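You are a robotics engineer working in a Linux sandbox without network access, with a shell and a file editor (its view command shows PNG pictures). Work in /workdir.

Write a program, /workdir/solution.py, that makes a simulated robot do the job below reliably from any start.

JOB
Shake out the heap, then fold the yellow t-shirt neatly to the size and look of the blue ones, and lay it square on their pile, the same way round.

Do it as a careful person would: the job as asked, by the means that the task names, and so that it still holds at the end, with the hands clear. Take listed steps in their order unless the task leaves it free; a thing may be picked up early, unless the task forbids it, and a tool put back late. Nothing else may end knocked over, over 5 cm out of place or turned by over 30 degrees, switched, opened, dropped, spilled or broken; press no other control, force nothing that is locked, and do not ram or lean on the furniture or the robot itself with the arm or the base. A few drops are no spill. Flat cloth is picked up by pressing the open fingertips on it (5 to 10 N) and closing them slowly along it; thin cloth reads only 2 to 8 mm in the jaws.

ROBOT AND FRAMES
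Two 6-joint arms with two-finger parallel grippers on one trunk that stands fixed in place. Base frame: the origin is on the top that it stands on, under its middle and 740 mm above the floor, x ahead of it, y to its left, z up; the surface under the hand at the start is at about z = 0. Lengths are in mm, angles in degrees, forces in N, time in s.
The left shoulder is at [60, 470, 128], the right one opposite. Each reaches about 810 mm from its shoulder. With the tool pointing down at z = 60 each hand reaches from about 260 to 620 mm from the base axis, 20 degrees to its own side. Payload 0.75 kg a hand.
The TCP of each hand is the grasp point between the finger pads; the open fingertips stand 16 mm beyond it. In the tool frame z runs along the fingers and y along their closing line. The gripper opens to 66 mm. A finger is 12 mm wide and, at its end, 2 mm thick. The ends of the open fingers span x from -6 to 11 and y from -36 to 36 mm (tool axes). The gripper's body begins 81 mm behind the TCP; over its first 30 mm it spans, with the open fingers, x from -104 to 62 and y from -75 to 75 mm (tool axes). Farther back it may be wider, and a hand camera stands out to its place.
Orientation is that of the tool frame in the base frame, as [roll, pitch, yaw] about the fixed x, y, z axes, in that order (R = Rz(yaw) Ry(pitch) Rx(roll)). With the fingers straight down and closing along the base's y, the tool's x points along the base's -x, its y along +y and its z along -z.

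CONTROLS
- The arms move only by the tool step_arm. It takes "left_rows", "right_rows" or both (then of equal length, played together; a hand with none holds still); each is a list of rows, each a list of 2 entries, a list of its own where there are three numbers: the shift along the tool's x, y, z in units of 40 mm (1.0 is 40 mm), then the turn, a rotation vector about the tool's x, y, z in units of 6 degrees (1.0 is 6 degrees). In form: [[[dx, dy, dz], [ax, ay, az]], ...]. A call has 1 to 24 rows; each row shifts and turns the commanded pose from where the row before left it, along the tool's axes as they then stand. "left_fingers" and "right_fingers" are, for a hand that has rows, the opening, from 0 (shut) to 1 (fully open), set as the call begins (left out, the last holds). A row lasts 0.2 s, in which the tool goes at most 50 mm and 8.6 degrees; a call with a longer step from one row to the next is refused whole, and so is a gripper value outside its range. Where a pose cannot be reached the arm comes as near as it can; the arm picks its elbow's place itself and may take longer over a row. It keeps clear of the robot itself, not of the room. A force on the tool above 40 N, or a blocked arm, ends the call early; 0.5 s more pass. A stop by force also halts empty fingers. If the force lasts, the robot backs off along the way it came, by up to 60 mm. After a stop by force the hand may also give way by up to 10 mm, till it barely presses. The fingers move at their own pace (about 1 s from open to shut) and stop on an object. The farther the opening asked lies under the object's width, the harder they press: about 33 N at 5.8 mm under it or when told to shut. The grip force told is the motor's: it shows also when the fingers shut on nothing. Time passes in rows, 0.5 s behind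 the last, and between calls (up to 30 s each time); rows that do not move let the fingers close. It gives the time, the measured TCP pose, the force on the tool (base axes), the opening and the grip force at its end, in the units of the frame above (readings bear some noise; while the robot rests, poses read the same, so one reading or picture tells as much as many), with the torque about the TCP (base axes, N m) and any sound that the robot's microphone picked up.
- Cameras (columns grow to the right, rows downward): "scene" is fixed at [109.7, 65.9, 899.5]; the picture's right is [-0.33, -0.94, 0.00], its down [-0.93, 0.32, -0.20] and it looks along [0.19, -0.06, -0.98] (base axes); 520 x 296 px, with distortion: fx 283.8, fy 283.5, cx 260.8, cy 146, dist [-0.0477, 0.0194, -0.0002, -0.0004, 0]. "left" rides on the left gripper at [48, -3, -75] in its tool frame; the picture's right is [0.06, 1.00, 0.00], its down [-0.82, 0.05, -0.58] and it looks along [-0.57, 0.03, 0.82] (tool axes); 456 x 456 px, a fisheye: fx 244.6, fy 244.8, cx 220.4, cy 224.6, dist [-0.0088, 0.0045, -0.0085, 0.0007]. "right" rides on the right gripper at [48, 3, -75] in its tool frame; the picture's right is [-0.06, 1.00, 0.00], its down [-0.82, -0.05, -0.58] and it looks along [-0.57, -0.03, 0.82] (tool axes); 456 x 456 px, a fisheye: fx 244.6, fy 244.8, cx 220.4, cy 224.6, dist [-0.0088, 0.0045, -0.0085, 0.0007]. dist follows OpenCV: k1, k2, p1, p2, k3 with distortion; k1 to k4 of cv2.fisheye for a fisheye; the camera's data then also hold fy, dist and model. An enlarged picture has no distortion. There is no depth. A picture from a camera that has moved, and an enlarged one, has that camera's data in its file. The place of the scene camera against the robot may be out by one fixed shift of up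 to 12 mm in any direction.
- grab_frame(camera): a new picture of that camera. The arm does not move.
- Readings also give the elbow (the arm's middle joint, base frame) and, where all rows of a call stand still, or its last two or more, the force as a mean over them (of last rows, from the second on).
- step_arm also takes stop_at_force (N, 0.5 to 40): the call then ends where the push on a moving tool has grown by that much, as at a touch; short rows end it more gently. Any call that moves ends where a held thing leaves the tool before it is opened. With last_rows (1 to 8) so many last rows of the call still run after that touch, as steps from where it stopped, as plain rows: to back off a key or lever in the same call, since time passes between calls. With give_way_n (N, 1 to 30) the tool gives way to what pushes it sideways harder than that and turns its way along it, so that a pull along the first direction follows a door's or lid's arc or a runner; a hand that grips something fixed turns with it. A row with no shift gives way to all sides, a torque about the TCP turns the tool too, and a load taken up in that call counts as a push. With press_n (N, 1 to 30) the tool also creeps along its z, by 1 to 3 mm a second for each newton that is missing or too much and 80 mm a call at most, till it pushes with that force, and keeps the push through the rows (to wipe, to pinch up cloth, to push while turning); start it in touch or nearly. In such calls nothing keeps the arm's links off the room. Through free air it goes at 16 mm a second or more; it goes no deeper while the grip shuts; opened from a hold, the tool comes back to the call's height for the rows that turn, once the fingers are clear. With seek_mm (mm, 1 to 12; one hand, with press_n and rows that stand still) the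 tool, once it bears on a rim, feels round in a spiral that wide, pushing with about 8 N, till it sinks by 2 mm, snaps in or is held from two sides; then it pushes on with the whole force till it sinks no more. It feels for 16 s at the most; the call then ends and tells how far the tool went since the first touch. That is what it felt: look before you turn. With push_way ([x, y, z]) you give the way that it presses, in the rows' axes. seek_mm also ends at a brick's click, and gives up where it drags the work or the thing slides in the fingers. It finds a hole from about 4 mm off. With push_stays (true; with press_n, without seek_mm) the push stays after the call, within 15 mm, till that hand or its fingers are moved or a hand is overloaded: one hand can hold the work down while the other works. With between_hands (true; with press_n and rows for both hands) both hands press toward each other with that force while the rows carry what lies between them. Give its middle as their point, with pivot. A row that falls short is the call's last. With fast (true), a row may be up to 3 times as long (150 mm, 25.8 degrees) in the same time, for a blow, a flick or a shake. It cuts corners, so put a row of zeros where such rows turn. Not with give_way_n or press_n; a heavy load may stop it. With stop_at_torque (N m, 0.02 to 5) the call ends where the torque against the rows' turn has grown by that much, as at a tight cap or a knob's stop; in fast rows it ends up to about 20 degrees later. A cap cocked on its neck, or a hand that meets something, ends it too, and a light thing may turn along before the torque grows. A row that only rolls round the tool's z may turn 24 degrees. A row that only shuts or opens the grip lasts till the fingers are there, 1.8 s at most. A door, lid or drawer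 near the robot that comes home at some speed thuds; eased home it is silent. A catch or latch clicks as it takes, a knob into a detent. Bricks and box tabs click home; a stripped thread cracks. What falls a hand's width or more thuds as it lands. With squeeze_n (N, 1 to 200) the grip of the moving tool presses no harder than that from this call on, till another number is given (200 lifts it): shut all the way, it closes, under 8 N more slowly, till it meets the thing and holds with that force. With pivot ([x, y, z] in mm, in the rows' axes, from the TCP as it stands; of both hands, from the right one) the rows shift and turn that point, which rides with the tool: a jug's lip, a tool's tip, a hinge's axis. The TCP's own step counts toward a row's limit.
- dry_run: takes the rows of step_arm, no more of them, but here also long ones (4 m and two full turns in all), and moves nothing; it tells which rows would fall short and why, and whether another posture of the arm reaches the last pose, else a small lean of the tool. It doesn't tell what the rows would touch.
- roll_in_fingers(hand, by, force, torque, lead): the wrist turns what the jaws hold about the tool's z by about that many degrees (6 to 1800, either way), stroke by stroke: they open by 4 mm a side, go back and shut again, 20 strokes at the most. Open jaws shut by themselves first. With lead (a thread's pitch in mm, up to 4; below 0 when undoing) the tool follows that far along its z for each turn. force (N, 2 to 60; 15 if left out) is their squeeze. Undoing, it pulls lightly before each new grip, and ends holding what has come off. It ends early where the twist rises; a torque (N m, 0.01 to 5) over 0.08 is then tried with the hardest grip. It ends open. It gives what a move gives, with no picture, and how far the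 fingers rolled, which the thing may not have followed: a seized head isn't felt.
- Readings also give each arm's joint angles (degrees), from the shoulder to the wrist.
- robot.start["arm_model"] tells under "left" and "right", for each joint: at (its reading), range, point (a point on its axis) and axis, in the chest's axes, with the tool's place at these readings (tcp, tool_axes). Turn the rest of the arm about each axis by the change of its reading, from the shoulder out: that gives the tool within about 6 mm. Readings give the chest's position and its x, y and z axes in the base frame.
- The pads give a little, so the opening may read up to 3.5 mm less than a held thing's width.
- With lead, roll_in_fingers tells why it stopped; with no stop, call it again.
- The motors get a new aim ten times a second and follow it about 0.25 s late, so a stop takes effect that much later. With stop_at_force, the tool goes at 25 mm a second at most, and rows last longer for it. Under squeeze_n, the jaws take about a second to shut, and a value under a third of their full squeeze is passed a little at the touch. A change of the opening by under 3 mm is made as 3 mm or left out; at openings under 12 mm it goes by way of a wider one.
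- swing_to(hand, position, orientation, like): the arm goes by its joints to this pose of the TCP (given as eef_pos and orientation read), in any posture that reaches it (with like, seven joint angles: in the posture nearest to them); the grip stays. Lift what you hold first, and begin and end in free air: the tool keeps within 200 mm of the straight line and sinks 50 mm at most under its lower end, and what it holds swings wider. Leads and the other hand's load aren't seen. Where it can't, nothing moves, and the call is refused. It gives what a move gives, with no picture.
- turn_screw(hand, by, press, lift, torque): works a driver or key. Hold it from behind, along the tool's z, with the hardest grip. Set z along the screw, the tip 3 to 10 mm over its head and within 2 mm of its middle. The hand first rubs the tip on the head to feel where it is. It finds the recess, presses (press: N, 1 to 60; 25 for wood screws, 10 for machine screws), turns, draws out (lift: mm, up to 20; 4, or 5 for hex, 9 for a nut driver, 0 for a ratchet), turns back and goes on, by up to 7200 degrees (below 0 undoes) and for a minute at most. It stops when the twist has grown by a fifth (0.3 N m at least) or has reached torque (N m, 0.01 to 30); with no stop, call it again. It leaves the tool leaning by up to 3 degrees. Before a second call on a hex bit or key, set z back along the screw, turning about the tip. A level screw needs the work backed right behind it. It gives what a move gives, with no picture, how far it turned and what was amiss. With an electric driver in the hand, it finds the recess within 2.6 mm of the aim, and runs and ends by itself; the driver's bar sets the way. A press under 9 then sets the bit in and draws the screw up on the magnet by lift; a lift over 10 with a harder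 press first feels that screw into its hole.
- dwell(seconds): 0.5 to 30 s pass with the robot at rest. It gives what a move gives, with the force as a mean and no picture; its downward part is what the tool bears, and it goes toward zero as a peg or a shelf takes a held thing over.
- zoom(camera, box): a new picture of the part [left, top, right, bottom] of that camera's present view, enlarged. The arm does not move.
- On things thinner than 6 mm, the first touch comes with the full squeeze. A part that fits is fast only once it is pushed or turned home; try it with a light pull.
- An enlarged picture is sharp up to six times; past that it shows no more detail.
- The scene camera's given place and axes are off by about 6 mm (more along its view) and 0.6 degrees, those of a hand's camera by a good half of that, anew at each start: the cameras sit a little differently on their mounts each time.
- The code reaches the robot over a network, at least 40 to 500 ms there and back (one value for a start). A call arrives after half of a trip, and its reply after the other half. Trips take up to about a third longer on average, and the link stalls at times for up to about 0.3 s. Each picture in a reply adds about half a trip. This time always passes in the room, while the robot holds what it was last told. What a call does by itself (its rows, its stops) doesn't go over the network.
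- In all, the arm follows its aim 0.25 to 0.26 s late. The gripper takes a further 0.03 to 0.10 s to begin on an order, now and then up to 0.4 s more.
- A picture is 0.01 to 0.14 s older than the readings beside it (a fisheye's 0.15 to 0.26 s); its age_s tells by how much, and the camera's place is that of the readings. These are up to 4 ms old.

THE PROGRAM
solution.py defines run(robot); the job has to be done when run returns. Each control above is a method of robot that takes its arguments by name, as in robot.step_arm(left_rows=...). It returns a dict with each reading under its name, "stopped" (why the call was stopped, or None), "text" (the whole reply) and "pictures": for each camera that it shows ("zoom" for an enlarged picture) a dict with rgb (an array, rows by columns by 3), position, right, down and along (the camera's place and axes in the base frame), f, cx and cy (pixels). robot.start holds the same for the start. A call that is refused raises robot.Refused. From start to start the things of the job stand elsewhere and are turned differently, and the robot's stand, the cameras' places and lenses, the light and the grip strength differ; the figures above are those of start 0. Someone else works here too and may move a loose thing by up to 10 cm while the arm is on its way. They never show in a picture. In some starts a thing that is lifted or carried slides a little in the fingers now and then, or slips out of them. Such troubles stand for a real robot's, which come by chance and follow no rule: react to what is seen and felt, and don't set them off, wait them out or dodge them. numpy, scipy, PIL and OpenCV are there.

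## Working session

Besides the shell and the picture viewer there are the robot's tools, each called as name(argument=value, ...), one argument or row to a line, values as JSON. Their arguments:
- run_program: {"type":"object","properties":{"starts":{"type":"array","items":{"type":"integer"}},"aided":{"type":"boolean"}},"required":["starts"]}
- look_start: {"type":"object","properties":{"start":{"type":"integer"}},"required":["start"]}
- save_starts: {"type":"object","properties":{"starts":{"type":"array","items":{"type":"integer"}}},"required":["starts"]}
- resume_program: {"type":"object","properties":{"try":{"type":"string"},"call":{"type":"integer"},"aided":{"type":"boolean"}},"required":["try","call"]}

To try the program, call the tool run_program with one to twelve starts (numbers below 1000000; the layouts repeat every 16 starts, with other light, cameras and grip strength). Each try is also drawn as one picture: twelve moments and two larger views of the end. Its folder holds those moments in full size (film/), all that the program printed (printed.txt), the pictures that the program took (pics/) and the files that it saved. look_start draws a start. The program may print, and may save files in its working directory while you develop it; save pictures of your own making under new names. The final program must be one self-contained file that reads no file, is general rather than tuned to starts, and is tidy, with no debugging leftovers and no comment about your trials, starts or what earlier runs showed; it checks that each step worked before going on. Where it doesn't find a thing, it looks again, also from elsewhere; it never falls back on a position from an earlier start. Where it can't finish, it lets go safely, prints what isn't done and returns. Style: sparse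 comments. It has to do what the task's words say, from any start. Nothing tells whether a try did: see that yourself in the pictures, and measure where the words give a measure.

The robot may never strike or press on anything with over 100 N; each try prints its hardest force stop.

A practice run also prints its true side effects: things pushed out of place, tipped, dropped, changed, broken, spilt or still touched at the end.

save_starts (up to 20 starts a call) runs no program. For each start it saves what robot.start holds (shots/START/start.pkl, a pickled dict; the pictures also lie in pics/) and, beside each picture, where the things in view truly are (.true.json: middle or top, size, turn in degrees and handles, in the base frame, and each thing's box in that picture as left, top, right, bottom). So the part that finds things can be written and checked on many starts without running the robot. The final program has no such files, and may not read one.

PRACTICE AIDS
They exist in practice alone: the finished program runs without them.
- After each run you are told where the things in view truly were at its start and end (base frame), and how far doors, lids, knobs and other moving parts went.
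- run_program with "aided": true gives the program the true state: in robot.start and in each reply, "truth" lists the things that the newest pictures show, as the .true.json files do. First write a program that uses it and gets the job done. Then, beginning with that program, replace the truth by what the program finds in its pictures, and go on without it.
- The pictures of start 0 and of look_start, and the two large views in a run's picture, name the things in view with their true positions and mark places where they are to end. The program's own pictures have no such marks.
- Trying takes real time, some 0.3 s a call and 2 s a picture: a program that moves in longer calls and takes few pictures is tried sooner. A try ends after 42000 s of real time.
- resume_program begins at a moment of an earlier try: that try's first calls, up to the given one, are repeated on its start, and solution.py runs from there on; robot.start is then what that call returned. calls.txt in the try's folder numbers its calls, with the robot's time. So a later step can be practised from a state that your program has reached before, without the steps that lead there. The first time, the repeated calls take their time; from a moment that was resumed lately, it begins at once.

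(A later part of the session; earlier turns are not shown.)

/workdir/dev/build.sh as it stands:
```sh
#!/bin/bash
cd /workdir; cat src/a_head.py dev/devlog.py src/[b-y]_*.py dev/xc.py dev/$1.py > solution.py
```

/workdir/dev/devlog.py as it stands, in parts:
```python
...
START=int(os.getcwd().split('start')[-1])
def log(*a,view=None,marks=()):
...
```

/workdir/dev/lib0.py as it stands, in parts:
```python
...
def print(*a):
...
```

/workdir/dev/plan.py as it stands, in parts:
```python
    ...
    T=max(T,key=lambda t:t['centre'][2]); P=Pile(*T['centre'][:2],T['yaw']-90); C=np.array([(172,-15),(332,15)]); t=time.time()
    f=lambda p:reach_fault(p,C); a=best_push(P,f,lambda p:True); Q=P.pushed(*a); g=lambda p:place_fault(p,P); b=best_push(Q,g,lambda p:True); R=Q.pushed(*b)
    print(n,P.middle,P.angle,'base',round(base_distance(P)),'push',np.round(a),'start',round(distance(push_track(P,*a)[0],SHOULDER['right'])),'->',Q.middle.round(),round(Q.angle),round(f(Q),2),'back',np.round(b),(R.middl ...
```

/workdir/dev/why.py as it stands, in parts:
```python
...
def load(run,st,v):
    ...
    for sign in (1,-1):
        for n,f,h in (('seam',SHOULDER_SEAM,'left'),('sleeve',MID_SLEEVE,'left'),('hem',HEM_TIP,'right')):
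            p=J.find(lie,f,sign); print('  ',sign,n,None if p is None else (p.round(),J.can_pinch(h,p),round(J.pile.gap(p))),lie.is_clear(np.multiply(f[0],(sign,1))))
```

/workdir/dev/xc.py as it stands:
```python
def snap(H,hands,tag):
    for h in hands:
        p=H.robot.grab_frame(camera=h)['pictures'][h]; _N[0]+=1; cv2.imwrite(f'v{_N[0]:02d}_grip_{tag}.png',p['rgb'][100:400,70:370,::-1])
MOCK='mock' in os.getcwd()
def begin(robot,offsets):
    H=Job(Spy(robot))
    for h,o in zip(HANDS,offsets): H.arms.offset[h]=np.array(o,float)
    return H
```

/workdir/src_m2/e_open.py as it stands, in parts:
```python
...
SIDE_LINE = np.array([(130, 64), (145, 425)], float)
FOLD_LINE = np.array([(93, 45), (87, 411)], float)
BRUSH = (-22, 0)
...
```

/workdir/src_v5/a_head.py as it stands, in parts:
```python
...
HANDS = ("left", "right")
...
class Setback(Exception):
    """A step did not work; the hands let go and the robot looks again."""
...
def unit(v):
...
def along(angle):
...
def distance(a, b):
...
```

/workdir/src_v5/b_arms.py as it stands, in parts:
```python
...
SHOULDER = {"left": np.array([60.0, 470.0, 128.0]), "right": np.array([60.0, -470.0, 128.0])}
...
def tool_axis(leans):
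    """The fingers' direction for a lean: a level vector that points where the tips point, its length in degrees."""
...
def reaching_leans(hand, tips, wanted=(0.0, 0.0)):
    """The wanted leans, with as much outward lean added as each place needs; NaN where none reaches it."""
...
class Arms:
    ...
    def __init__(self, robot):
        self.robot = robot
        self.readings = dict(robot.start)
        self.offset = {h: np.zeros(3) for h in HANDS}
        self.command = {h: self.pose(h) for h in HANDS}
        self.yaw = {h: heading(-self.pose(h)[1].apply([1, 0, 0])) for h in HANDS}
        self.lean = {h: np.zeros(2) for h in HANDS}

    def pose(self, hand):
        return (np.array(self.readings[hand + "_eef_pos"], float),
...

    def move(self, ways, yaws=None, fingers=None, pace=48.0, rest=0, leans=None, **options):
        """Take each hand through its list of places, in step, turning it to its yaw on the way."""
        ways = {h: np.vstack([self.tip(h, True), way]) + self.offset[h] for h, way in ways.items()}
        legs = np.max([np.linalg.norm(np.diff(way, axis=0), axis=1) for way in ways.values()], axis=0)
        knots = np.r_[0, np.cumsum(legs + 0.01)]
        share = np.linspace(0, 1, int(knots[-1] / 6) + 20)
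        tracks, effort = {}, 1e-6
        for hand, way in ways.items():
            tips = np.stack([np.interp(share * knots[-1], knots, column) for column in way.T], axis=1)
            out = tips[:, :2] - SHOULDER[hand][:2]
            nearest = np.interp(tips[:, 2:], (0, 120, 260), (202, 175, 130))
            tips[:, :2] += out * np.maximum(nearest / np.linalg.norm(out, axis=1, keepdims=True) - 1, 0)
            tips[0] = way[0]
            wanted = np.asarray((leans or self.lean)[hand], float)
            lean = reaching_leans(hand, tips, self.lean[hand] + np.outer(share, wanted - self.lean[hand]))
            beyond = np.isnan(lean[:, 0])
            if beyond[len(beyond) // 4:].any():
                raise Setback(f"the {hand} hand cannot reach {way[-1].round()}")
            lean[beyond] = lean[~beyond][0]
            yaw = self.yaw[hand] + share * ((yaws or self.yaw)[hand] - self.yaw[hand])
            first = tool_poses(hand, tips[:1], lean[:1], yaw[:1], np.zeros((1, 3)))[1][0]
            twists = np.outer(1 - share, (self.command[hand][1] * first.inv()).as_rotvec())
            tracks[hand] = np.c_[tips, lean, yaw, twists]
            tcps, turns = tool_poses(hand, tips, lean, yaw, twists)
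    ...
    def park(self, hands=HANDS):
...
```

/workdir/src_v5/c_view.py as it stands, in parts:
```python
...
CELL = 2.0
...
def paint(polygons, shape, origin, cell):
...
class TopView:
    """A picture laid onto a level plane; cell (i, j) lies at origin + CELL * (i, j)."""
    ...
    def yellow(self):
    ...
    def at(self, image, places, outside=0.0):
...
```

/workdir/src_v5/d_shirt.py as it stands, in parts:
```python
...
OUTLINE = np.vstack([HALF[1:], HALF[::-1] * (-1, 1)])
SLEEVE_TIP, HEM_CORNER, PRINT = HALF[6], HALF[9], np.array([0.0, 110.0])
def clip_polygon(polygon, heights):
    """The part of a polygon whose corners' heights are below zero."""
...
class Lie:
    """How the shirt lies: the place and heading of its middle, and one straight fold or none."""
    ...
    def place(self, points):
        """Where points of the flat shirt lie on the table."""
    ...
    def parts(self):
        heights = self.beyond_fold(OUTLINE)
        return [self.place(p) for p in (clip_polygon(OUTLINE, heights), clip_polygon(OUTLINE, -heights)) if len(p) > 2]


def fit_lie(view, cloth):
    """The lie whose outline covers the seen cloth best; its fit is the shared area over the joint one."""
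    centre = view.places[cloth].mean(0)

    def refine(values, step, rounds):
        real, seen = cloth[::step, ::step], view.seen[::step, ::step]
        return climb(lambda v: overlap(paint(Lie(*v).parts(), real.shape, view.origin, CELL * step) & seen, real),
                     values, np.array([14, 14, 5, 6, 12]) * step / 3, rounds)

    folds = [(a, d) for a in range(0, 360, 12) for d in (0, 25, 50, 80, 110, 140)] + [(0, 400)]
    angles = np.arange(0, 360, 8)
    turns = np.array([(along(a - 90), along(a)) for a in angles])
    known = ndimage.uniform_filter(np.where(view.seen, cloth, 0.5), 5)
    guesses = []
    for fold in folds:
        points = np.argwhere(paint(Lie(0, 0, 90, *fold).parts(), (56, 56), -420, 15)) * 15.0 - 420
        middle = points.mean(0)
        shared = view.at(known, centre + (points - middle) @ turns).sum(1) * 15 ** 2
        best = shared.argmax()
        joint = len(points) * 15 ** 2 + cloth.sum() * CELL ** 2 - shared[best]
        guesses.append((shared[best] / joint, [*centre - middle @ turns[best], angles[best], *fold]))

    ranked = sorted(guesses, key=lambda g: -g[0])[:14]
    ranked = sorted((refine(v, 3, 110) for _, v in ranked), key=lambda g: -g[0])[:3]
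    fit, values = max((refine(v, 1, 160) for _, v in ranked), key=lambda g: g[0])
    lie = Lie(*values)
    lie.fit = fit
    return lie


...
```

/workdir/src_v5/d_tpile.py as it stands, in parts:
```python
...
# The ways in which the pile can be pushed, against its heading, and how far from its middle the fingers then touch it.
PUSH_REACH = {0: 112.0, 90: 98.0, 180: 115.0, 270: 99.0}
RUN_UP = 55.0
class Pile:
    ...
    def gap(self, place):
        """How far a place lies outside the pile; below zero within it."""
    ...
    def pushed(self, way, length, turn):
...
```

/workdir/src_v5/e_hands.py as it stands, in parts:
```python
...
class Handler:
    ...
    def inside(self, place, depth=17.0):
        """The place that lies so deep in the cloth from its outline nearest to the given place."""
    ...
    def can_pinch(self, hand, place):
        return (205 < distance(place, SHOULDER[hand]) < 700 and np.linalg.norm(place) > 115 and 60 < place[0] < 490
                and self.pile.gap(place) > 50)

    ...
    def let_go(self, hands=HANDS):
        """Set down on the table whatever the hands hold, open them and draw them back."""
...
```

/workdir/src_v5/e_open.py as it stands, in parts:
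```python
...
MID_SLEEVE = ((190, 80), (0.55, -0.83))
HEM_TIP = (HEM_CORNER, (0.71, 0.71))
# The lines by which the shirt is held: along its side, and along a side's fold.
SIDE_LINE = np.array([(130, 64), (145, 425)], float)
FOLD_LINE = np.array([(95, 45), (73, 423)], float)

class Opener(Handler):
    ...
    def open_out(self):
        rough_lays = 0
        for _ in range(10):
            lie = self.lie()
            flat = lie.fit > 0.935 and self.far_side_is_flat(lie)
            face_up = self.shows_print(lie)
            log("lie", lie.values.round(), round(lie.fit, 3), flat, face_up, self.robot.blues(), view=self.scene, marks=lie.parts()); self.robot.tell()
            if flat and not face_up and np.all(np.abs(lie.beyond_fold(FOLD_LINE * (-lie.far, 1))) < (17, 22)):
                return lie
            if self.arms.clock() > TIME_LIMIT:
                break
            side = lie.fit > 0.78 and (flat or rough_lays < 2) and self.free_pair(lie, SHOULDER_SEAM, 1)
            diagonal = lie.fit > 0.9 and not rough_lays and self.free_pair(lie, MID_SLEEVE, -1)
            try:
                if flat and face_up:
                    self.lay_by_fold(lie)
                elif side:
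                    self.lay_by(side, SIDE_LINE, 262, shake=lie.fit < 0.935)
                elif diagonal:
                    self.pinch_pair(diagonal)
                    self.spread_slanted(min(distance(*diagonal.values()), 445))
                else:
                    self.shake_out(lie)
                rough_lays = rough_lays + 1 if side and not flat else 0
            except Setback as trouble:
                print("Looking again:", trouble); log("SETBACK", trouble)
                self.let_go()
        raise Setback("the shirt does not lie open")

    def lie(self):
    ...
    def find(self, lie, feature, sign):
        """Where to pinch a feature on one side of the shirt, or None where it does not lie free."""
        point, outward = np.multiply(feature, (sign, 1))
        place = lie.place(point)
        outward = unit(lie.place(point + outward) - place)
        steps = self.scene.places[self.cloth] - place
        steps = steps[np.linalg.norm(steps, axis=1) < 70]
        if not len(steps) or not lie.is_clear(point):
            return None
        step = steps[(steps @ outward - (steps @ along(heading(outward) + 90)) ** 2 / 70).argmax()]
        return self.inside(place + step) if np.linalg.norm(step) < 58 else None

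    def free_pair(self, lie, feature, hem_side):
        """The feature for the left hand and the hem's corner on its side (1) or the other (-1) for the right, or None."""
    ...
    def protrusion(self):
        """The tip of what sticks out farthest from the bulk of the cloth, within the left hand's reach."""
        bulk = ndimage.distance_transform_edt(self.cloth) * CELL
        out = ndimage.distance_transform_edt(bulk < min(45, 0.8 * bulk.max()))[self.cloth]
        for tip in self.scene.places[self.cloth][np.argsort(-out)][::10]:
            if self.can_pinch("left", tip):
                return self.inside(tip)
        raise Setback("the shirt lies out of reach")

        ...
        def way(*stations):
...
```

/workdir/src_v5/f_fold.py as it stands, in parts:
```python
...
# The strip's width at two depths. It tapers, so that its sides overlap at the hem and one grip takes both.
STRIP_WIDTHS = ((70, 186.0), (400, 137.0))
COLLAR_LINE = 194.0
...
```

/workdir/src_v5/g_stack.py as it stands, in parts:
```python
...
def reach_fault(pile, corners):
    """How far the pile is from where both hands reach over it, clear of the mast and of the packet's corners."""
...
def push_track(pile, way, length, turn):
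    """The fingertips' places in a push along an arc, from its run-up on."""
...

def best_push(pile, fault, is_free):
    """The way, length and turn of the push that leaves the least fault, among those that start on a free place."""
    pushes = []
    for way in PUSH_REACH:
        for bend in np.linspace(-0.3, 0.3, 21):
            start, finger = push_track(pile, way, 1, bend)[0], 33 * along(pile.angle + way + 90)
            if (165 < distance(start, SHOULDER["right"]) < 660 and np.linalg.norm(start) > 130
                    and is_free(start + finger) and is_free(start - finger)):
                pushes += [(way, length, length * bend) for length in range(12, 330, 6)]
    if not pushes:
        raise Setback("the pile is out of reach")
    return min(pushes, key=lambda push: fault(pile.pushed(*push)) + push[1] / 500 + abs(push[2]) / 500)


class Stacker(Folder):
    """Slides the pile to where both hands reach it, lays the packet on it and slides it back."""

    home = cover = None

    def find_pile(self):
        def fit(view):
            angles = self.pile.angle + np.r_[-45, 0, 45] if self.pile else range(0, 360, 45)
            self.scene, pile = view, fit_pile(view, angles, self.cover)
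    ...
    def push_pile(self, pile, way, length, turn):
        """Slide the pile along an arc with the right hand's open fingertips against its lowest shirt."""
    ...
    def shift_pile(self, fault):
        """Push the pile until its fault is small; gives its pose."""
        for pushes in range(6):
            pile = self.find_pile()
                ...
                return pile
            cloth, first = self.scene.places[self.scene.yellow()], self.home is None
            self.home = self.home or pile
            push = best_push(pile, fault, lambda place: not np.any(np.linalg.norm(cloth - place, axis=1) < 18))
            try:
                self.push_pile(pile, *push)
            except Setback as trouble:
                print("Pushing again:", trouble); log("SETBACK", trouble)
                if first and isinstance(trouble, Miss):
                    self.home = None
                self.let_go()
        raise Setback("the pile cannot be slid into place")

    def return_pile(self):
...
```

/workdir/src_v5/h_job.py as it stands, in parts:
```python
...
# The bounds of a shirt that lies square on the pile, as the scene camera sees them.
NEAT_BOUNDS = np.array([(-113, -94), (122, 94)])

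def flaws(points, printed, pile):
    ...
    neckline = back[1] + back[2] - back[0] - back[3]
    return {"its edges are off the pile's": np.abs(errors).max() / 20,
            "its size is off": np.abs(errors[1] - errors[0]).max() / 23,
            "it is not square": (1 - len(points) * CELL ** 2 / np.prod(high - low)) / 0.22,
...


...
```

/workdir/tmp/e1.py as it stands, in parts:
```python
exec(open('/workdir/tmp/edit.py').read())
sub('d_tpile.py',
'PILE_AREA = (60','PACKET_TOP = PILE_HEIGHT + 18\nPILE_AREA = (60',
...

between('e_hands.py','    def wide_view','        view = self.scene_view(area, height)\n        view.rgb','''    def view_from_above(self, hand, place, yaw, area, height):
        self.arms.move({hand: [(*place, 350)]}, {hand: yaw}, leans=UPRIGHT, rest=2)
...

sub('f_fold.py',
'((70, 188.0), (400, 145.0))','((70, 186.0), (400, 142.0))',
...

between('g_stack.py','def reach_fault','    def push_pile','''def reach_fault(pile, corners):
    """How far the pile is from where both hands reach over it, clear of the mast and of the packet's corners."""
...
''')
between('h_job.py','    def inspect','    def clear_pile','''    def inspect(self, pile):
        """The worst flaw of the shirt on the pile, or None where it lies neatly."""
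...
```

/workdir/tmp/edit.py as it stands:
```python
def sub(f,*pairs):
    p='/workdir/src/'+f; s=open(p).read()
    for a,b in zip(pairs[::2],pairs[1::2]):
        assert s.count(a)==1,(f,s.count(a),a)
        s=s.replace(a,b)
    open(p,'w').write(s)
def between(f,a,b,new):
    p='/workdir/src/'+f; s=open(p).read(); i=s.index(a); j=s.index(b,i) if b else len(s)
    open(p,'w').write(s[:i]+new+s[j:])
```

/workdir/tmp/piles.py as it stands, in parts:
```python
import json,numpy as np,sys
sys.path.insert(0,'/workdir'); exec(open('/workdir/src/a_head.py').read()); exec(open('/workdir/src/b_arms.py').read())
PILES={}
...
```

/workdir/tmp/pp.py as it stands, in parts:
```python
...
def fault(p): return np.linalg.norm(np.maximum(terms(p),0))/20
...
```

```bash
cd /workdir; cat > dev/share.py <<'E'
import sys,pickle,glob,re,cv2,numpy as np
for f in sorted(glob.glob('/workdir/src/*.py')): exec(open(f).read())
out=[]
for run in sys.argv[1:]:
  for d in sorted(glob.glob('/workdir/runs/%03d_*'%int(run)),key=lambda d:int(d.split('start')[-1])):
    try: R=pickle.load(open(d+'/rec.pkl','rb'))
    except Exception: continue
    row=[]
    for l in open(d+'/log.txt'):
        m=re.match(r'<v(\d+)> lie \[(.*)\] ([\d.]+) (True|False) (\w+)',l)
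        if m and float(m.group(3))>0.78:
            v=int(m.group(1)); L=Lie(*np.array(m.group(2).split(),float))
            p=[x for x in R if x['v']==v-1 and x['name']=='zoom'][-1]['pic']
            V=TopView(p); big=paint(L.parts(),(300,300),L.middle-600,4.0).sum()*16
            seen=(paint(L.parts(),V.seen.shape,V.origin,CELL)&V.seen).sum()*4
            row.append(f"v{v}:{m.group(3)}{'F' if m.group(4)=='True' else ''}/{seen/big:.2f}")
    print(run,d.split('start')[-1],' '.join(row))
E
python3 dev/share.py 35 36 37 38
```

```text
35 0 
35 1 
35 4 
35 5 
35 10 
35 21 
36 33 v8:0.933/0.99 v12:0.973F/0.99 v16:0.971F/0.99 v22:0.804/0.99 v26:0.859/0.99 v30:0.882/0.98 v34:0.918/0.99 v38:0.955F/0.99 v42:0.959F/0.99
36 35 v7:0.928/0.98 v11:0.957F/1.00 v15:0.965F/1.00
36 37 v6:0.94/0.98 v10:0.958F/0.99 v14:0.974F/0.99 v36:0.912/0.99
36 38 v10:0.89/0.99 v14:0.971F/0.99 v18:0.972F/0.99
36 40 v6:0.945/0.98 v10:0.91/0.99 v14:0.963F/0.99 v18:0.962F/0.99 v22:0.967F/0.99
36 41 v6:0.877/0.98 v10:0.955F/0.99 v14:0.979F/0.99
36 42 v6:0.939/0.98 v10:0.972F/0.99 v14:0.969F/1.00
36 43 v6:0.953/0.99 v10:0.956F/0.99 v14:0.975F/0.99
36 44 v6:0.914/0.99 v10:0.948F/0.99 v14:0.965F/0.99
36 45 v6:0.958/0.94 v10:0.953F/0.99 v14:0.968F/0.99 v32:0.831/0.99 v36:0.834/0.69 v40:0.868/0.93
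36 46 v6:0.91/0.98 v10:0.935/0.99 v14:0.963F/0.99 v18:0.968F/0.99 v22:0.972F/0.99
36 47 v7:0.913/0.98 v11:0.965F/0.99 v15:0.968F/1.00
37 48 v7:0.905/0.99 v11:0.937F/0.99 v15:0.972F/0.99
37 49 v6:0.943/0.99 v10:0.968F/0.99 v14:0.965F/0.99
37 50 v6:0.928/0.86 v10:0.926/0.97 v14:0.973F/0.98 v18:0.962F/0.96 v22:0.969F/0.96
37 51 v6:0.925/0.98 v10:0.954F/0.99 v14:0.966F/1.00
37 52 v6:0.925/0.99 v10:0.969F/0.99 v14:0.977F/0.99
37 54 v6:0.863/0.98 v10:0.966F/0.99 v14:0.968F/0.99
37 55 v6:0.945/1.00 v10:0.862/0.98 v14:0.973F/1.00 v18:0.965F/0.99 v22:0.973F/0.98
37 56 v6:0.917/0.98 v10:0.901/0.99 v14:0.863/0.99 v18:0.898/0.99 v22:0.968F/0.99 v26:0.969F/0.99 v30:0.969F/0.99 v34:0.973F/0.99
37 58 v6:0.945/0.98 v10:0.969F/0.99 v14:0.973F/0.98
37 59 v6:0.95/1.00 v10:0.97F/0.99 v14:0.971F/0.99
37 61 v7:0.952/0.99 v11:0.948/0.99 v15:0.92/0.98 v19:0.933/0.99 v23:0.969F/0.99 v27:0.969F/0.99
37 63 v6:0.808/0.98 v10:0.928/0.99 v14:0.93/0.99 v18:0.913/0.99 v22:0.926/0.98 v26:0.878/1.00 v30:0.964F/0.99 v34:0.977F/0.99
38 65 v6:0.936/0.87 v10:0.952F/0.94 v14:0.968F/0.97 v35:0.863/0.39 v39:0.896/0.83 v42:0.918/0.40 v44:0.905/0.36 v46:0.905/0.37 v49:0.938/0.35 v51:0.928/0.33 v53:0.956/0.30 v55:0.93/0.33 v57:0.931/0.33
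38 66 v14:0.878/0.99 v18:0.933/0.99 v22:0.974F/0.99 v26:0.975F/0.99 v30:0.975F/0.99
38 69 v6:0.945/0.98 v10:0.961F/0.99 v14:0.965F/0.99 v39:0.902/0.98 v43:0.896/0.99 v47:0.935/0.99 v51:0.917/0.98 v55:0.964F/0.99
38 70 v10:0.913/0.99 v14:0.848/0.98 v18:0.962F/1.00 v22:0.961F/0.99 v26:0.962F/0.99
38 71 v6:0.93/0.99 v9:0.792/0.96 v13:0.82/0.99 v17:0.925/1.00 v21:0.97F/1.00 v25:0.967F/0.99
38 72 v6:0.922/0.99 v10:0.934/0.99 v14:0.948/0.99 v18:0.903/1.00 v22:0.966F/1.00 v26:0.966F/0.99 v30:0.969F/0.99
38 73 v6:0.931/0.91 v10:0.935F/0.98 v14:0.971F/0.99
38 74 v6:0.937/0.98 v10:0.932/0.99 v14:0.971F/1.00 v18:0.971F/1.00 v22:0.973F/0.99
38 76 v6:0.925/0.99 v10:0.946F/0.99 v14:0.959F/0.99
38 77 v6:0.923/0.98 v10:0.926/0.99 v14:0.971F/0.99 v18:0.97F/0.99 v22:0.973F/0.98
38 78 v6:0.879/0.99 v10:0.955F/0.98 v14:0.967F/1.00
38 79 v6:0.944/0.99 v10:0.908/0.98 v14:0.964F/0.99 v18:0.965F/0.99 v22:0.973F/0.99
```

```bash
cd /workdir; cat > tmp/e6.py <<'E'
exec(open('/workdir/tmp/edit.py').read())
sub('d_shirt.py',
'''        return [self.place(p) for p in (clip_polygon(OUTLINE, heights), clip_polygon(OUTLINE, -heights)) if len(p) > 2]
''','''        return [self.place(p) for p in (clip_polygon(OUTLINE, heights), clip_polygon(OUTLINE, -heights)) if len(p) > 2]

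    def samples(self, spacing):
        """A grid of the places that the shirt covers."""
        origin = self.middle - 420
        return origin + spacing * np.argwhere(paint(self.parts(), (840 // spacing,) * 2, origin, spacing))
''',
'''    """The lie whose outline covers the seen cloth best; its fit is the shared area over the joint one."""''',
'''    """The lie that covers the cloth best; its fit is the shared area over the joint one, or 0 if too little shows."""''',
'''        points = np.argwhere(paint(Lie(0, 0, 90, *fold).parts(), (56, 56), -420, 15)) * 15.0 - 420
''','''        points = Lie(0, 0, 90, *fold).samples(15)
''',
'''    lie.fit = fit
    return lie''','''    lie.fit = fit if view.at(view.seen, lie.samples(15)).mean() > 0.72 else 0.0
    return lie''')
sub('e_open.py',
'''HEM_TIP = (HEM_CORNER, (0.71, 0.71))''','''CUFF_TIP = (SLEEVE_TIP, (1.0, 0.0))
HEM_TIP = (HEM_CORNER, (0.71, 0.71))''',
'self.free_pair(lie, MID_SLEEVE, -1)','self.free_pair(lie, CUFF_TIP, -1)',
'FOLD_LINE = np.array([(95, 45)','FOLD_LINE = np.array([(93, 45)',
'''        out = ndimage.distance_transform_edt(bulk < min(45, 0.8 * bulk.max()))[self.cloth]
        for tip in self.scene.places[self.cloth][np.argsort(-out)][::10]:''',
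'''        out = ndimage.distance_transform_edt(bulk < min(45, 0.8 * bulk.max()))
        out *= ndimage.binary_erosion(self.scene.seen, iterations=12)
        for tip in self.scene.places[self.cloth][np.argsort(-out[self.cloth])][::10]:''')
sub('e_hands.py','self.pile.gap(place) > 50','self.pile.gap(place) > 42')
sub('f_fold.py','((70, 186.0), (400, 137.0))','((70, 182.0), (400, 137.0))')
sub('b_arms.py',
'''            out = tips[:, :2] - SHOULDER[hand][:2]
            nearest = np.interp(tips[:, 2:], (0, 120, 260), (202, 175, 130))
            tips[:, :2] += out * np.maximum(nearest / np.linalg.norm(out, axis=1, keepdims=True) - 1, 0)
            tips[0] = way[0]
            wanted = np.asarray((leans or self.lean)[hand], float)
            lean = reaching_leans(hand, tips, self.lean[hand] + np.outer(share, wanted - self.lean[hand]))
''','''            wanted = self.lean[hand] + np.outer(share, (leans or self.lean)[hand] - self.lean[hand])
            tips[1:] = self.round_base(hand, tips, wanted)[1:]
            lean = reaching_leans(hand, tips, wanted)
''',
'''    def move(self, ways,''','''    def round_base(self, hand, tips, leans):
        """The places, moved outward as far as the fingers and the gripper need to pass the arm's own base."""
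        nearest = np.interp(tips[:, 2:], (0, 120, 260), (self.berth, 175, 130))
        for back in (0, 100):
            out = (tips - back * tool_axis(leans) - SHOULDER[hand]) * (1, 1, 0)
            tips = tips + out * np.maximum(nearest / np.linalg.norm(out, axis=1, keepdims=True) - 1, 0)
        return tips

    def move(self, ways,''',
'''        self.lean = {h: np.zeros(2) for h in HANDS}
''','''        self.lean = {h: np.zeros(2) for h in HANDS}
        self.berth = 202.0
''')
sub('d_tpile.py','{0: 112.0,','{0: 120.0,')
E
python3 tmp/e6.py; grep -n "push\|out of reach\|pile" runs/038_start79/log.txt | cut -c1-220 | head -40; python3 dev/flaw.py 36 37 38
```

```text
2:<v01> pile [ 239. -311.] -4 0.955 1.0 [([254.0, -301.0, 31.0], -4.0), ([244.0, -301.0, 10.0], -6.0)]
135:<v29> pile [ 240. -310.] -3 0.955 1.0 [([254.0, -301.0, 31.0], -4.0), ([244.0, -301.0, 10.0], -6.0)]
136:push 90 126 -4
140:SETBACK right hand out of reach, approached as far as the arm can
143:<v30> pile [ 234. -292.] -2 0.956 1.0 [([248.0, -283.0, 31.0], -2.0), ([238.0, -284.0, 10.0], -4.0)]
144:push 90 132 -4
148:SETBACK right hand out of reach, approached as far as the arm can
151:<v31> pile [ 234. -291.] -2 0.956 1.0 [([248.0, -283.0, 31.0], -2.0), ([238.0, -284.0, 10.0], -4.0)]
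152:push 90 132 -4
156:SETBACK right hand out of reach, approached as far as the arm can
159:<v32> pile [ 234. -291.] -2 0.956 1.0 [([248.0, -283.0, 31.0], -2.0), ([238.0, -284.0, 10.0], -4.0)]
160:push 90 132 -4
164:SETBACK right hand out of reach, approached as far as the arm can
167:<v33> pile [ 235. -291.] -2 0.955 1.0 [([248.0, -283.0, 31.0], -2.0), ([238.0, -284.0, 10.0], -4.0)]
168:push 90 132 -4
172:SETBACK right hand out of reach, approached as far as the arm can
175:<v34> pile [ 234. -292.] -2 0.955 1.0 [([248.0, -283.0, 31.0], -2.0), ([238.0, -284.0, 10.0], -4.0)]
176:push 90 132 -4
180:SETBACK right hand out of reach, approached as far as the arm can
184:<v35> pile [ 235. -292.] -2 0.955 1.0 [([248.0, -283.0, 31.0], -2.0), ([238.0, -284.0, 10.0], -4.0)]
185:push 0 12 -4
191:<v36> pile [ 265. -293.] -1 0.955 1.0 [([279.0, -285.0, 31.0], -2.0), ([269.0, -286.0, 10.0], -4.0)]
192:push 180 18 -5
198:<v37> pile [ 235. -291.] -3 0.941 1.0 [([248.0, -283.0, 31.0], -2.0), ([239.0, -284.0, 10.0], -5.0)]
199:END the shirt is not folded and stacked: the pile cannot be slid into place
edges size square askew bulge collar front
36  33 v57 0.85 0.42 0.82 0.66 0.17 0.21 0.25 ok  [-114  -77] [129 101] [5. 2.] neck [-95   6] [[115, 62], [-72, 97], [-98, -77], [108, -63]] top 88.0
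36  35 v37 1.43 1.93 2.16 2.53 0.27 1.05 9.00 BAD [-97 -78] [132  65] [nan nan] neck [-100  -36] [[122, 42], [-83, 63], [-113, -85], [109, -93]] top 85.0
36  37 v28 1.01 1.12 0.83 0.97 0.78 0.84 0.74 BAD [-133 -112] [120 102] [ -4. -13.] neck [-116  -33] [[107, 70], [-108, 78], [-100, -114], [94, -74]] top 81.0
36  38 v37 0.97 1.17 0.55 0.18 0.20 0.32 0.67 BAD [-121  -87] [127  75] [ -2. -13.] neck [-108   -6] [[120, 55], [-117, 48], [-113, -81], [106, -77]] top 84.0
36  41 v28 0.79 0.45 0.76 0.23 0.23 0.32 0.65 ok  [-108  -99] [138  80] [ 20. -16.] neck [-88 -14] [[122, 59], [-56, 77], [-87, -97], [103, -86]] top 95.0
36  42 v28 0.72 0.54 0.67 0.36 0.51 0.63 0.51 ok  [-120 -100] [128  80] [ 15. -14.] neck [-98 -22] [[106, 65], [-99, 75], [-84, -99], [112, -75]] top 88.0
36  43 v28 0.79 0.29 0.90 0.77 0.44 0.84 0.75 ok  [ -99 -103] [134  78] [ 21. -19.] neck [-83 -35] [[115, 62], [-84, 65], [-57, -104], [130, -49]] top 92.0
36  44 v28 0.64 0.27 0.71 0.57 0.17 0.53 0.89 ok  [-120 -107] [122  82] [ 10. -25.] neck [-101  -26] [[107, 61], [-88, 80], [-90, -113], [113, -69]] top 77.0
36  45 v28 1.05 0.48 0.78 0.27 0.36 0.53 0.51 BAD [-103  -93] [143  97] [25. -6.] neck [-85 -16] [[117, 61], [-82, 85], [-67, -104], [125, -62]] top 89.0
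36  46 v38 0.26 0.12 0.87 0.09 0.21 0.21 0.33 ok  [-111  -92] [127  98] [16. -8.] neck [-94  -5] [[115, 65], [-79, 92], [-85, -101], [118, -66]] top 80.0
36  47 v40 0.93 0.46 0.87 0.37 0.10 0.95 0.61 ok  [-121 -102] [119  75] [  3. -15.] neck [-106  -20] [[103, 59], [-101, 71], [-100, -97], [111, -66]] top 87.0
37  48 v34 1.34 0.63 0.65 0.11 0.10 0.11 0.56 BAD [-86 -90] [134 101] [28.  1.] neck [-95   4] [[113, 74], [-81, 102], [-96, -91], [107, -67]] top 79.0
37  49 v34 1.10 0.40 0.64 0.20 0.26 0.74 0.73 BAD [-113  -81] [116 116] [13. 20.] neck [-99  25] [[108, 89], [-87, 108], [-98, -75], [104, -65]] top 79.0
37  50 v40 0.72 0.67 0.65 0.14 0.17 0.53 0.29 ok  [-106  -84] [114 108] [20.  3.] neck [-92  12] [[116, 69], [-80, 99], [-95, -76], [102, -74]] top 79.0
37  51 v32 0.84 0.99 0.64 0.12 0.15 0.11 0.50 ok  [-125 -111] [105 100] [ 0. -8.] neck [-110  -14] [[94, 74], [-100, 93], [-101, -108], [97, -87]] top 77.0
37  52 v32 0.70 0.35 0.64 0.52 0.21 0.11 0.43 ok  [-127  -90] [111  90] [0. 3.] neck [-114   -8] [[97, 76], [-114, 81], [-96, -99], [101, -65]] top 80.0
37  54 v32 1.01 0.68 0.45 0.26 0.31 0.11 0.88 BAD [-118  -99] [107  74] [ -7. -15.] neck [-108  -20] [[95, 60], [-108, 63], [-96, -113], [98, -83]] top 80.0
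37  55 v42 0.98 1.04 1.10 0.35 0.59 1.89 1.03 BAD [-115  -98] [120 114] [19. 28.] neck [-96  34] [[108, 74], [-104, 88], [-100, -58], [105, -52]] top 89.0
37  58 v32 0.97 0.42 0.85 0.71 0.19 0.00 0.41 ok  [-122 -113] [112  84] [1. 0.] neck [-104  -20] [[95, 69], [-113, 68], [-79, -115], [102, -64]] top 86.0
37  59 v32 0.39 0.26 0.76 0.27 0.16 0.53 0.32 ok  [-110  -92] [118 102] [15.  8.] neck [-95   8] [[113, 81], [-87, 96], [-88, -96], [102, -67]] top 78.0
37  61 v46 1.20 0.87 0.63 0.36 0.14 0.11 0.86 BAD [-95 -70] [125  98] [21. 22.] neck [-104   -9] [[104, 58], [-104, 71], [-99, -95], [98, -66]] top 80.0
38  65 v31 0.93 1.22 0.82 0.94 0.18 0.21 0.32 BAD [-114 -113] [115 104] [19. -5.] neck [-96 -12] [[103, 85], [-91, 88], [-78, -107], [109, -65]] top 77.0
38  66 v46 0.83 0.44 0.62 0.11 0.34 0.32 0.76 ok  [-120  -84] [105 104] [ 1. 18.] neck [-110   16] [[99, 83], [-99, 102], [-110, -76], [93, -69]] top 78.0
38  69 v30 1.24 1.07 0.75 0.10 0.30 0.32 0.19 BAD [-116  -94] [116 119] [8. 4.] neck [-97   5] [[104, 84], [-94, 103], [-89, -99], [110, -62]] top 77.0
38  70 v43 0.93 0.77 0.82 0.26 0.22 0.53 0.20 ok  [-114  -93] [120 113] [13.  5.] neck [-99  11] [[112, 79], [-83, 107], [-92, -95], [101, -70]] top 77.0
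38  71 v41 0.44 0.42 0.76 0.07 0.12 0.63 0.45 ok  [-111  -91] [114 103] [14. 12.] neck [-95  14] [[106, 76], [-92, 94], [-86, -91], [104, -66]] top 79.0
38  72 v46 0.77 0.57 0.69 0.01 0.08 0.32 0.41 ok  [-120  -96] [107 105] [1. 4.] neck [-110    2] [[99, 79], [-106, 101], [-97, -101], [100, -70]] top 77.0
38  73 v30 0.32 0.30 0.56 0.29 0.21 0.11 0.37 ok  [-107  -94] [122  94] [ 14. -10.] neck [-92  -7] [[115, 74], [-81, 85], [-93, -93], [107, -71]] top 79.0
38  74 v39 0.62 0.54 0.69 0.37 0.19 0.00 0.28 ok  [-111  -94] [121 106] [17.  6.] neck [-95   1] [[115, 72], [-84, 106], [-88, -93], [110, -74]] top 74.0
38  76 v30 0.68 0.87 0.62 0.12 0.37 0.11 0.11 ok  [-117 -100] [117 108] [ 9. -1.] neck [-99  -6] [[114, 72], [-89, 92], [-95, -100], [99, -87]] top 77.0
38  77 v39 0.77 0.44 0.85 0.09 0.53 0.53 0.16 ok  [-118  -86] [107 101] [8. 0.] neck [-106   -8] [[100, 70], [-104, 92], [-85, -95], [105, -51]] top 83.0
38  78 v32 0.73 0.54 0.52 0.04 0.38 0.21 0.67 ok  [-115  -97] [107  84] [  6. -18.] neck [-100  -22] [[106, 61], [-94, 79], [-99, -106], [97, -86]] top 75.0/workdir/dev/flaw.py:22: RuntimeWarning: Mean of empty slice.
  print(run,d.split('start')[-1].rjust(3),'v'+m.group(1),' '.join(f'{v:.2f}' for v in f.values()),'BAD' if max(f.values())>1 else 'ok ',loc.min(0).round().astype(int),loc.max(0).round().astype(int),pile.locate(V.places[V.red()&c].mean(0)).round(),o)
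numpy/_core/_methods.py:136: RuntimeWarning: invalid value encountered in divide
  ret = um.true_divide(
```

```bash
cd /workdir; cat > tmp/e6b.py <<'E'
exec(open('/workdir/tmp/edit.py').read())
between('g_stack.py','def best_push(','class Stacker','''def best_push(pile, fault, cloth):
    """The way, length and turn of the push that leaves the least fault and keeps off the cloth and the arm's base."""
    costs = {}
    for way in PUSH_REACH:
        for bend in np.linspace(-0.3, 0.3, 21):
            track = np.array(push_track(pile, way, 120, 120 * bend))
            start, spans = track[0], np.linalg.norm(track - SHOULDER["right"][:2], axis=1)
            if not 165 < spans[0] < 660 or np.linalg.norm(start) < 130:
                continue
            fingers = start + np.outer((33, -33), along(pile.angle + way + 90))
            awkward = np.any(np.linalg.norm(cloth[:, None] - fingers, axis=-1) < 18) + max(195 - spans.min(), 0) / 60
            for length in range(12, 330, 6):
                push = (way, length, length * bend)
                costs[push] = fault(pile.pushed(*push)) + length * (1 + abs(bend)) / 500 + awkward
    if not costs:
        raise Setback("the pile is out of reach")
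    return min(costs, key=costs.get)


''')
sub('g_stack.py','''            cloth, first = self.scene.places[self.scene.yellow()], self.home is None
            self.home = self.home or pile
            push = best_push(pile, fault, lambda place: not np.any(np.linalg.norm(cloth - place, axis=1) < 18))
            try:
                self.push_pile(pile, *push)
            except Setback as trouble:
                print("Pushing again:", trouble); log("SETBACK", trouble)
                if first and isinstance(trouble, Miss):
                    self.home = None
                self.let_go()
''','''            push = best_push(pile, fault, self.scene.places[self.scene.yellow()])
            self.home = self.home or pile
            try:
                self.push_pile(pile, *push)
            except Setback as trouble:
                print("Pushing again:", trouble); log("SETBACK", trouble)
                if not isinstance(trouble, Miss):
                    self.arms.berth = min(self.arms.berth + 7, 230)
                elif self.home is pile:
                    self.home = None
                self.let_go()
''')
sub('h_job.py','[(-113, -94), (122, 94)]','[(-114, -94), (117, 100)]','np.abs(errors).max() / 20','np.abs(errors).max() / 21','.max() / 23','.max() / 22')
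E
python3 tmp/e6b.py; sed -i 's/lambda p:True/np.zeros((0,2))/g' dev/plan.py; python3 dev/plan.py; cp dev/plan.py tmp/plan5.py; sed -i 's#/workdir/src/#/workdir/src_v5/#; s/np.zeros((0,2))/lambda p:True/g' tmp/plan5.py; python3 tmp/plan5.py
```

```text
0 [ 310. -349.] 3.0 base 154 push [ 90. 150.   9.] start 268 -> [ 290. -200.] 12 0.0 back [270. 150.  -9.] [-0.  0.] 0 0.0 0.2
1 [ 339. -425.] -9.0 base 160 push [ 90. 228.  27.] start 291 -> [ 320. -198.] 18 0.0 back [270. 228. -27.] [0. 0.] 0 0.0 0.2
2 [ 305. -359.] 25.0 base 161 push [ 90. 180. -27.] start 294 -> [ 269. -183.] -2 0.0 back [270. 180.  27.] [-0.  0.] 0 0.0 0.2
3 [ 325. -299.] 21.0 base 195 push [90. 96. -6.] start 314 -> [ 295. -208.] 15 0.0 back [270.  96.   6.] [0. 0.] 0 0.0 0.2
4 [ 308. -346.] 27.0 base 170 push [ 90. 168. -25.] start 301 -> [ 266. -183.] 2 0.0 back [270. 168.  25.] [0. 0.] 0 0.0 0.2
5 [ 330. -344.] -5.0 base 176 push [ 90. 150.  22.] start 277 -> [ 314. -195.] 17 0.0 back [270. 150. -22.] [0. 0.] 0 0.0 0.2
6 [ 305. -332.] -24.0 base 162 push [ 90. 138.  41.] start 219 -> [ 313. -194.] 17 0.0 back [270. 138. -41.] [0. 0.] 0 0.0 0.2
7 [ 304. -425.] 10.0 base 142 push [ 90. 234.  -7.] start 287 -> [ 278. -192.] 3 0.01 back [270. 234.   7.] [-0.  0.] 0 0.13 0.2
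8 [ 268. -294.] 33.0 base 157 push [ 90. 126. -38.] start 260 -> [ 237. -172.] -5 0.4 back [270. 126.  38.] [0. 0.] 0 0.0 0.2
9 [ 307. -360.] -4.0 base 148 push [ 90. 168.  15.] start 252 -> [ 297. -192.] 11 0.0 back [270. 168. -15.] [0. 0.] 0 0.0 0.2
10 [ 283. -318.] 28.0 base 155 push [ 90. 132. -32.] start 267 -> [ 255. -189.] -4 0.0 back [270. 132.  32.] [-0.  0.] 0 0.0 0.2
11 [ 316. -422.] -11.0 base 137 push [ 90. 222.  27.] start 264 -> [ 307. -200.] 16 0.0 back [270. 216. -26.] [1. 6.] 1 0.37 0.2
12 [ 323. -369.] -18.0 base 157 push [ 90. 174.  37.] start 247 -> [ 322. -195.] 19 0.0 back [270. 174. -37.] [0. 0.] 0 0.0 0.2
13 [ 273. -326.] 3.0 base 136 push [ 90. 144.  -4.] start 217 -> [ 271. -182.] -1 0.0 back [270. 138.   8.] [5. 6.] 4 0.39 0.2
14 [ 325. -353.] -2.0 base 166 push [ 90. 156.  19.] start 278 -> [ 305. -198.] 17 0.0 back [270. 156. -19.] [0. 0.] 0 0.0 0.2
15 [ 254. -301.] -4.0 base 133 push [ 90. 108.   3.] start 188 -> [ 258. -193.] -1 0.0 back [270. 102.   0.] [3. 6.] 3 0.43 0.2
0 [ 310. -349.] 3.0 base 154 push [ 90. 150.   9.] start 268 -> [ 290. -200.] 12 0.0 back [270. 150.  -9.] [-0.  0.] 0 0.0 0.2
1 [ 339. -425.] -9.0 base 160 push [ 90. 228.  27.] start 291 -> [ 320. -198.] 18 0.0 back [270. 228. -27.] [0. 0.] 0 0.0 0.2
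2 [ 305. -359.] 25.0 base 161 push [ 90. 180. -27.] start 294 -> [ 269. -183.] -2 0.0 back [270. 180.  27.] [-0.  0.] 0 0.0 0.2
3 [ 325. -299.] 21.0 base 195 push [90. 96. -6.] start 314 -> [ 295. -208.] 15 0.0 back [270.  96.   6.] [0. 0.] 0 0.0 0.2
4 [ 308. -346.] 27.0 base 170 push [ 90. 168. -25.] start 301 -> [ 266. -183.] 2 0.0 back [270. 168.  25.] [0. 0.] 0 0.0 0.2
5 [ 330. -344.] -5.0 base 176 push [ 90. 150.  22.] start 277 -> [ 314. -195.] 17 0.0 back [270. 150. -22.] [0. 0.] 0 0.0 0.2
6 [ 305. -332.] -24.0 base 162 push [ 90. 138.  41.] start 219 -> [ 313. -194.] 17 0.0 back [270. 138. -41.] [0. 0.] 0 0.0 0.2
7 [ 304. -425.] 10.0 base 142 push [ 90. 234.  -7.] start 287 -> [ 278. -192.] 3 0.01 back [270. 234.   7.] [-0.  0.] 0 0.13 0.2
8 [ 268. -294.] 33.0 base 157 push [ 90. 126. -38.] start 260 -> [ 237. -172.] -5 0.4 back [270. 126.  38.] [0. 0.] 0 0.0 0.2
9 [ 307. -360.] -4.0 base 148 push [ 90. 168.  15.] start 252 -> [ 297. -192.] 11 0.0 back [270. 168. -15.] [0. 0.] 0 0.0 0.2
10 [ 283. -318.] 28.0 base 155 push [ 90. 132. -32.] start 267 -> [ 255. -189.] -4 0.0 back [270. 132.  32.] [-0.  0.] 0 0.0 0.2
11 [ 316. -422.] -11.0 base 137 push [ 90. 222.  27.] start 264 -> [ 307. -200.] 16 0.0 back [270. 216. -26.] [1. 6.] 1 0.37 0.2
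12 [ 323. -369.] -18.0 base 157 push [ 90. 174.  37.] start 247 -> [ 322. -195.] 19 0.0 back [270. 174. -37.] [0. 0.] 0 0.0 0.2
13 [ 273. -326.] 3.0 base 136 push [ 90. 144.  -4.] start 217 -> [ 271. -182.] -1 0.0 back [270. 138.   8.] [5. 6.] 4 0.39 0.2
14 [ 325. -353.] -2.0 base 166 push [ 90. 156.  19.] start 278 -> [ 305. -198.] 17 0.0 back [270. 156. -19.] [0. 0.] 0 0.0 0.2
15 [ 254. -301.] -4.0 base 133 push [ 90. 108.   3.] start 188 -> [ 258. -193.] -1 0.0 back [270. 102.   0.] [3. 6.] 3 0.43 0.2
```

```bash
cd /workdir; cat dev/x16.py dev/x15.py; sed -n 118,142p runs/038_start79/log.txt | cut -c1-200; grep -n "" runs/038_start79/calls.txt | sed -n 104,122p | cut -c1-120; echo; grep -n "sight\|lie\|rope" runs/038_start71/log.txt | head -8 | cut -c1-150; sed -n 18,32p runs/038_start71/calls.txt | cut -c1-100
```

```text
TIME_LIMIT=300.0; ROUND_TIME=200.0
def run(robot):
    undone=Job(Spy(robot)).do(); log("END",undone); print("END",undone)
def run(robot):
    Job(Spy(robot)).do()
  [110 t=228.5 +20] 3r  L[216 201  76] F[ 1  0 -4] w22.8 g0.1 R[ 206 -123   78] F[ 1  0 -3] w23.4 g0.1 
  [111 t=232.0 +3] 14r  L[272 499 184] F[-3 -1 -4] w22.8 g0.1 R[ 272 -492  227] F[-2  2 -4] w23.4 g0.0 
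<v25> strip 436 [186, 166, 146] 3.1 -7
    truth {'own_corners': [[252, -147, 18], [248, -144, 7], [315, 196, 8], [215, 169, 26]], 'neck': [251, 266, 2], 'lies_open': 0.46, 'top_z': 45, 'corners': [[321, -154, 2], [340, 256, 10], [164, 257
  [113 t=236.8 +3] 20r  R[ 220 -141   57] F[0 2 3] w52.4 g0.0 
<v26> sight right [ 237. -145.] [-2.4492936e-16 -4.0000000e+00] 0.998 [7.6 5.5 2.5]
  [115 t=238.3 +9] 4r  R[ 242 -141   29] F[-2 -3  2] w52.4 g0.0 
  [116 t=239.7 +19] 4r P R[ 243 -139   23] F[-3 -5 13] w52.8 g1.3 
  [117 t=241.3 +28] 5r P R[ 244 -116   23] F[-2 -6  4] w5.2 g27.0 
  [118 t=243.0 +29] 6r  R[ 281 -118  181] F[-1 -1 -4] w5.2 g26.7 
<v27> dragged [230. 180.] -82
  [120 t=246.3 +57] 13r  R[241 182  35] F[ -4 -15   2] w5.2 g27.4 
  [121 t=247.5 +25] 2r  R[239 186  35] F[3 9 3] w25.8 g0.0 
  [122 t=248.9 +24] 4r  R[234 217  60] F[ 3 10 -3] w26.2 g0.0 
  [123 t=253.9 +13] 22r  R[ 279 -486  220] F[-2  0 -3] w26.2 g0.2 
<v28> half 221 [184, 168] 3.7 -80
    truth {'own_corners': [[262, 226, 10], [252, 210, 14], [316, 159, 7], [221, 124, 13]], 'neck': [244, 216, 2], 'lies_open': 0.25, 'top_z': 50, 'corners': [[344, 34, 28], [328, 223, 10], [159, 195, 
<v29> pile [ 240. -310.] -3 0.955 1.0 [([254.0, -301.0, 31.0], -4.0), ([244.0, -301.0, 10.0], -6.0)]
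push 90 126 -4
  [126 t=258.1 +3] 16r  R[ 237 -454  116] F[ 2 -1  2] w66.0 g0.1 
  [128 t=260.2 +1] 7r  R[ 261 -452   22] F[ 0 -1  2] w66.0 g0.1 
  [129 t=261.6 +2] 11r  R[ 248 -400   21] F[ 4 -2 -2] w66.0 g0.0 
SETBACK right hand out of reach, approached as far as the arm can
  [130 t=262.9 +1] 2r  L[272 499 185] F[-4 -1 -4] w39.8 g0.1 R[ 247 -399   21] F[ 2 -2  0] w40.0 g0.0 
  [131 t=266.7 +3] 16r  R[ 272 -488  223] F[-3  2 -3] w40.0 g0.1 
104:104 208.8 s step_arm
105:105 210.4 s step_arm
106:106 212.6 s step_arm
107:107 218.4 s step_arm
108:108 221.6 s step_arm
109:109 227.3 s step_arm
110:110 228.5 s step_arm
111:111 232.0 s step_arm
112:112 232.1 s zoom
113:113 236.8 s step_arm
114:114 236.8 s grab_frame
115:115 238.3 s step_arm
116:116 239.7 s step_arm
117:117 241.3 s step_arm
118:118 243.0 s step_arm
119:119 243.1 s zoom
120:120 246.3 s step_arm
121:121 247.5 s step_arm
122:122 248.9 s step_arm

3:<v02> lie [213.  41. 220.  -0.   0.] 0.404 False False [([304.0, -425.0, 31.0], 10.0), ([293.0, -437.0, 10.0], 8.0)]
4:    truth {'own_corners': [[260, -106, 1], [252, -34, 1], [354, 22, 1], [179, -82, 1]], 'neck': [278, 57, 5], 'lies_open': 0.21, 'top_z': 111, 'corn
6:<v03> sight left [359.  26.] [ 4. -2.] 0.965 [0. 0. 3.]
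15:<v04> rope [249. 113.] 392
16:    truth {'own_corners': [[196, 133, 6], [254, 251, 21], [419, 468, 32], [234, 102, 5]], 'neck': [232, 355, 2], 'lies_open': 0.4, 'top_z': 46, 'co
18:<v05> sight right [249. 113.] [ 4.10410522 -5.92927655] 0.992 [0. 0. 3.]
30:<v06> lie [188. 122.   6. 269. 101.] 0.93 False False [([304.0, -425.0, 31.0], 10.0), ([293.0, -437.0, 10.0], 8.0)]
31:    truth {'own_corners': [[420, -17, 9], [383, 300, 8], [71, 275, 34], [109, -133, 1]], 'neck': [182, 119, 2], 'lies_open': 0.74, 'top_z': 43, 'co
18 34.1 s step_arm
19 35.6 s step_arm
20 37.0 s step_arm
21 39.7 s step_arm
22 41.1 s step_arm
23 45.0 s step_arm
24 47.8 s step_arm
25 52.7 s step_arm
26 54.6 s step_arm
27 56.0 s step_arm
28 58.9 s step_arm
29 59.1 s zoom
30 63.9 s step_arm
31 64.2 s grab_frame
32 64.6 s zoom
```

```bash
cd /workdir; cat > dev/x18.py <<'E'
TIME_LIMIT=125.0
def run(robot):
    if START==71:
        H=begin(robot,[(-4,2,3),(-4,6,3)]); H.find_pile()
        try: H.open_out()
        except Setback as e: print(e)
        return
    H=begin(robot,[(0,0,3),(0,0,3)]); H.arms.park(); C=np.array([(172,-15),(332,15)])
    H.shift_pile(lambda p:reach_fault(p,C)); H.return_pile()
E
bash dev/build.sh x17; python3 dev/mock.py 12 14:12:1 14:12:3 37:61:7 14:12:7 14:12:10 30:0:14 30:0:17 30:0:17 30:0:17 30:0:19 30:0:20 30:0:22 30:0:20 30:0:20 30:0:22 30:0:20 30:0:20 30:0:22 30:0:20 30:0:28 2>&1 | tail -5; bash dev/build.sh x18; sed -i "s/('sleeve',MID_SLEEVE,'left')/('sleeve',MID_SLEEVE,'left'),('cuff',CUFF_TIP,'left')/" dev/why.py; python3 dev/why.py 38:71:6 38:79:6 38:65:39 38:72:10 38:69:43
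```

```text
Gripping again: the left hand has not got all the cloth
Gripping again: the left hand has not got all the cloth
Starting over, as the shirt is not folded and stacked: it has not landed on the pile
END the shirt is not folded and stacked: the shirt does not lie open
mock done 228 calls 538 s; cpu 9.4
38:71:6 [188. 122.   6. 269. 101.] 0.93
   1 seam None False
   1 sleeve (array([157., -76.]), True, 287) True
   1 cuff (array([ 110., -120.]), True, 260) True
   1 hem (array([410.,  -3.]), True, 328) True
   -1 seam None False
   -1 sleeve None False
   -1 cuff (array([ 82., 299.]), False, 669) True
   -1 hem (array([375., 293.]), False, 623) True
38:79:6 [201.  86.  -3. 268.  82.] 0.944
   1 seam None False
   1 sleeve None False
   1 cuff (array([  96., -130.]), True, 108) True
   1 hem (array([396., -74.]), True, 168) True
   -1 seam None False
   -1 sleeve None True
   -1 cuff (array([154., 306.]), False, 523) True
   -1 hem (array([414., 220.]), False, 458) True
38:65:39 [ 83.  77.  -1. 268.  21.] 0.896
   1 seam None False
   1 sleeve (array([ 175., -101.]), True, 120) True
   1 cuff (array([ 116., -121.]), True, 138) True
   1 hem (array([274., -48.]), True, 148) True
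   -1 seam None False
   -1 sleeve (array([231., 225.]), True, 424) True
   -1 cuff None True
   -1 hem (array([285., 195.]), False, 387) True
38:72:10 [255.  89. 258.   7. 135.] 0.934
   1 seam (array([158., 245.]), True, 448) True
   1 sleeve None True
   1 cuff None False
   1 hem None False
   -1 seam (array([421., 213.]), True, 400) True
   -1 sleeve (array([468., 180.]), True, 382) True
   -1 cuff (array([501., 150.]), np.False_, 367) True
   -1 hem (array([ 350., -136.]), True, 45) True
38:69:43 [289.  81. 263.   6. 141.] 0.896
   1 seam (array([172., 240.]), True, 442) True
   1 sleeve None True
   1 cuff None False
   1 hem None True
   -1 seam (array([437., 220.]), True, 400) True
   -1 sleeve (array([481., 187.]), True, 372) True
   -1 cuff (array([519., 150.]), np.False_, 345) True
   -1 hem None True
```

```bash
cd /workdir; cat > tmp/e6c.py <<'E'
exec(open('/workdir/tmp/edit.py').read())
sub('e_open.py','''        return self.inside(place + step) if np.linalg.norm(step) < 58 else None
''','''        if np.linalg.norm(step) > 58:
            return None
        place, base = self.inside(place + step), SHOULDER["left"][:2]
        return place + unit(place - base) * np.clip(207 - distance(place, base), 0, 40)
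''')
E
python3 tmp/e6c.py; bash dev/build.sh x18; python3 dev/why.py 38:71:6 38:79:6
```

```text
38:71:6 [188. 122.   6. 269. 101.] 0.93
   1 seam None False
   1 sleeve (array([157., -76.]), True, 287) True
   1 cuff (array([ 110., -120.]), True, 260) True
   1 hem (array([410.,  -3.]), True, 328) True
   -1 seam None False
   -1 sleeve None False
   -1 cuff (array([ 86., 265.]), True, 635) True
   -1 hem (array([375., 293.]), False, 623) True
38:79:6 [201.  86.  -3. 268.  82.] 0.944
   1 seam None False
   1 sleeve None False
   1 cuff (array([  96., -130.]), True, 108) True
   1 hem (array([396., -74.]), True, 168) True
   -1 seam None False
   -1 sleeve None True
   -1 cuff (array([163., 290.]), True, 508) True
   -1 hem (array([414., 220.]), False, 458) True
```

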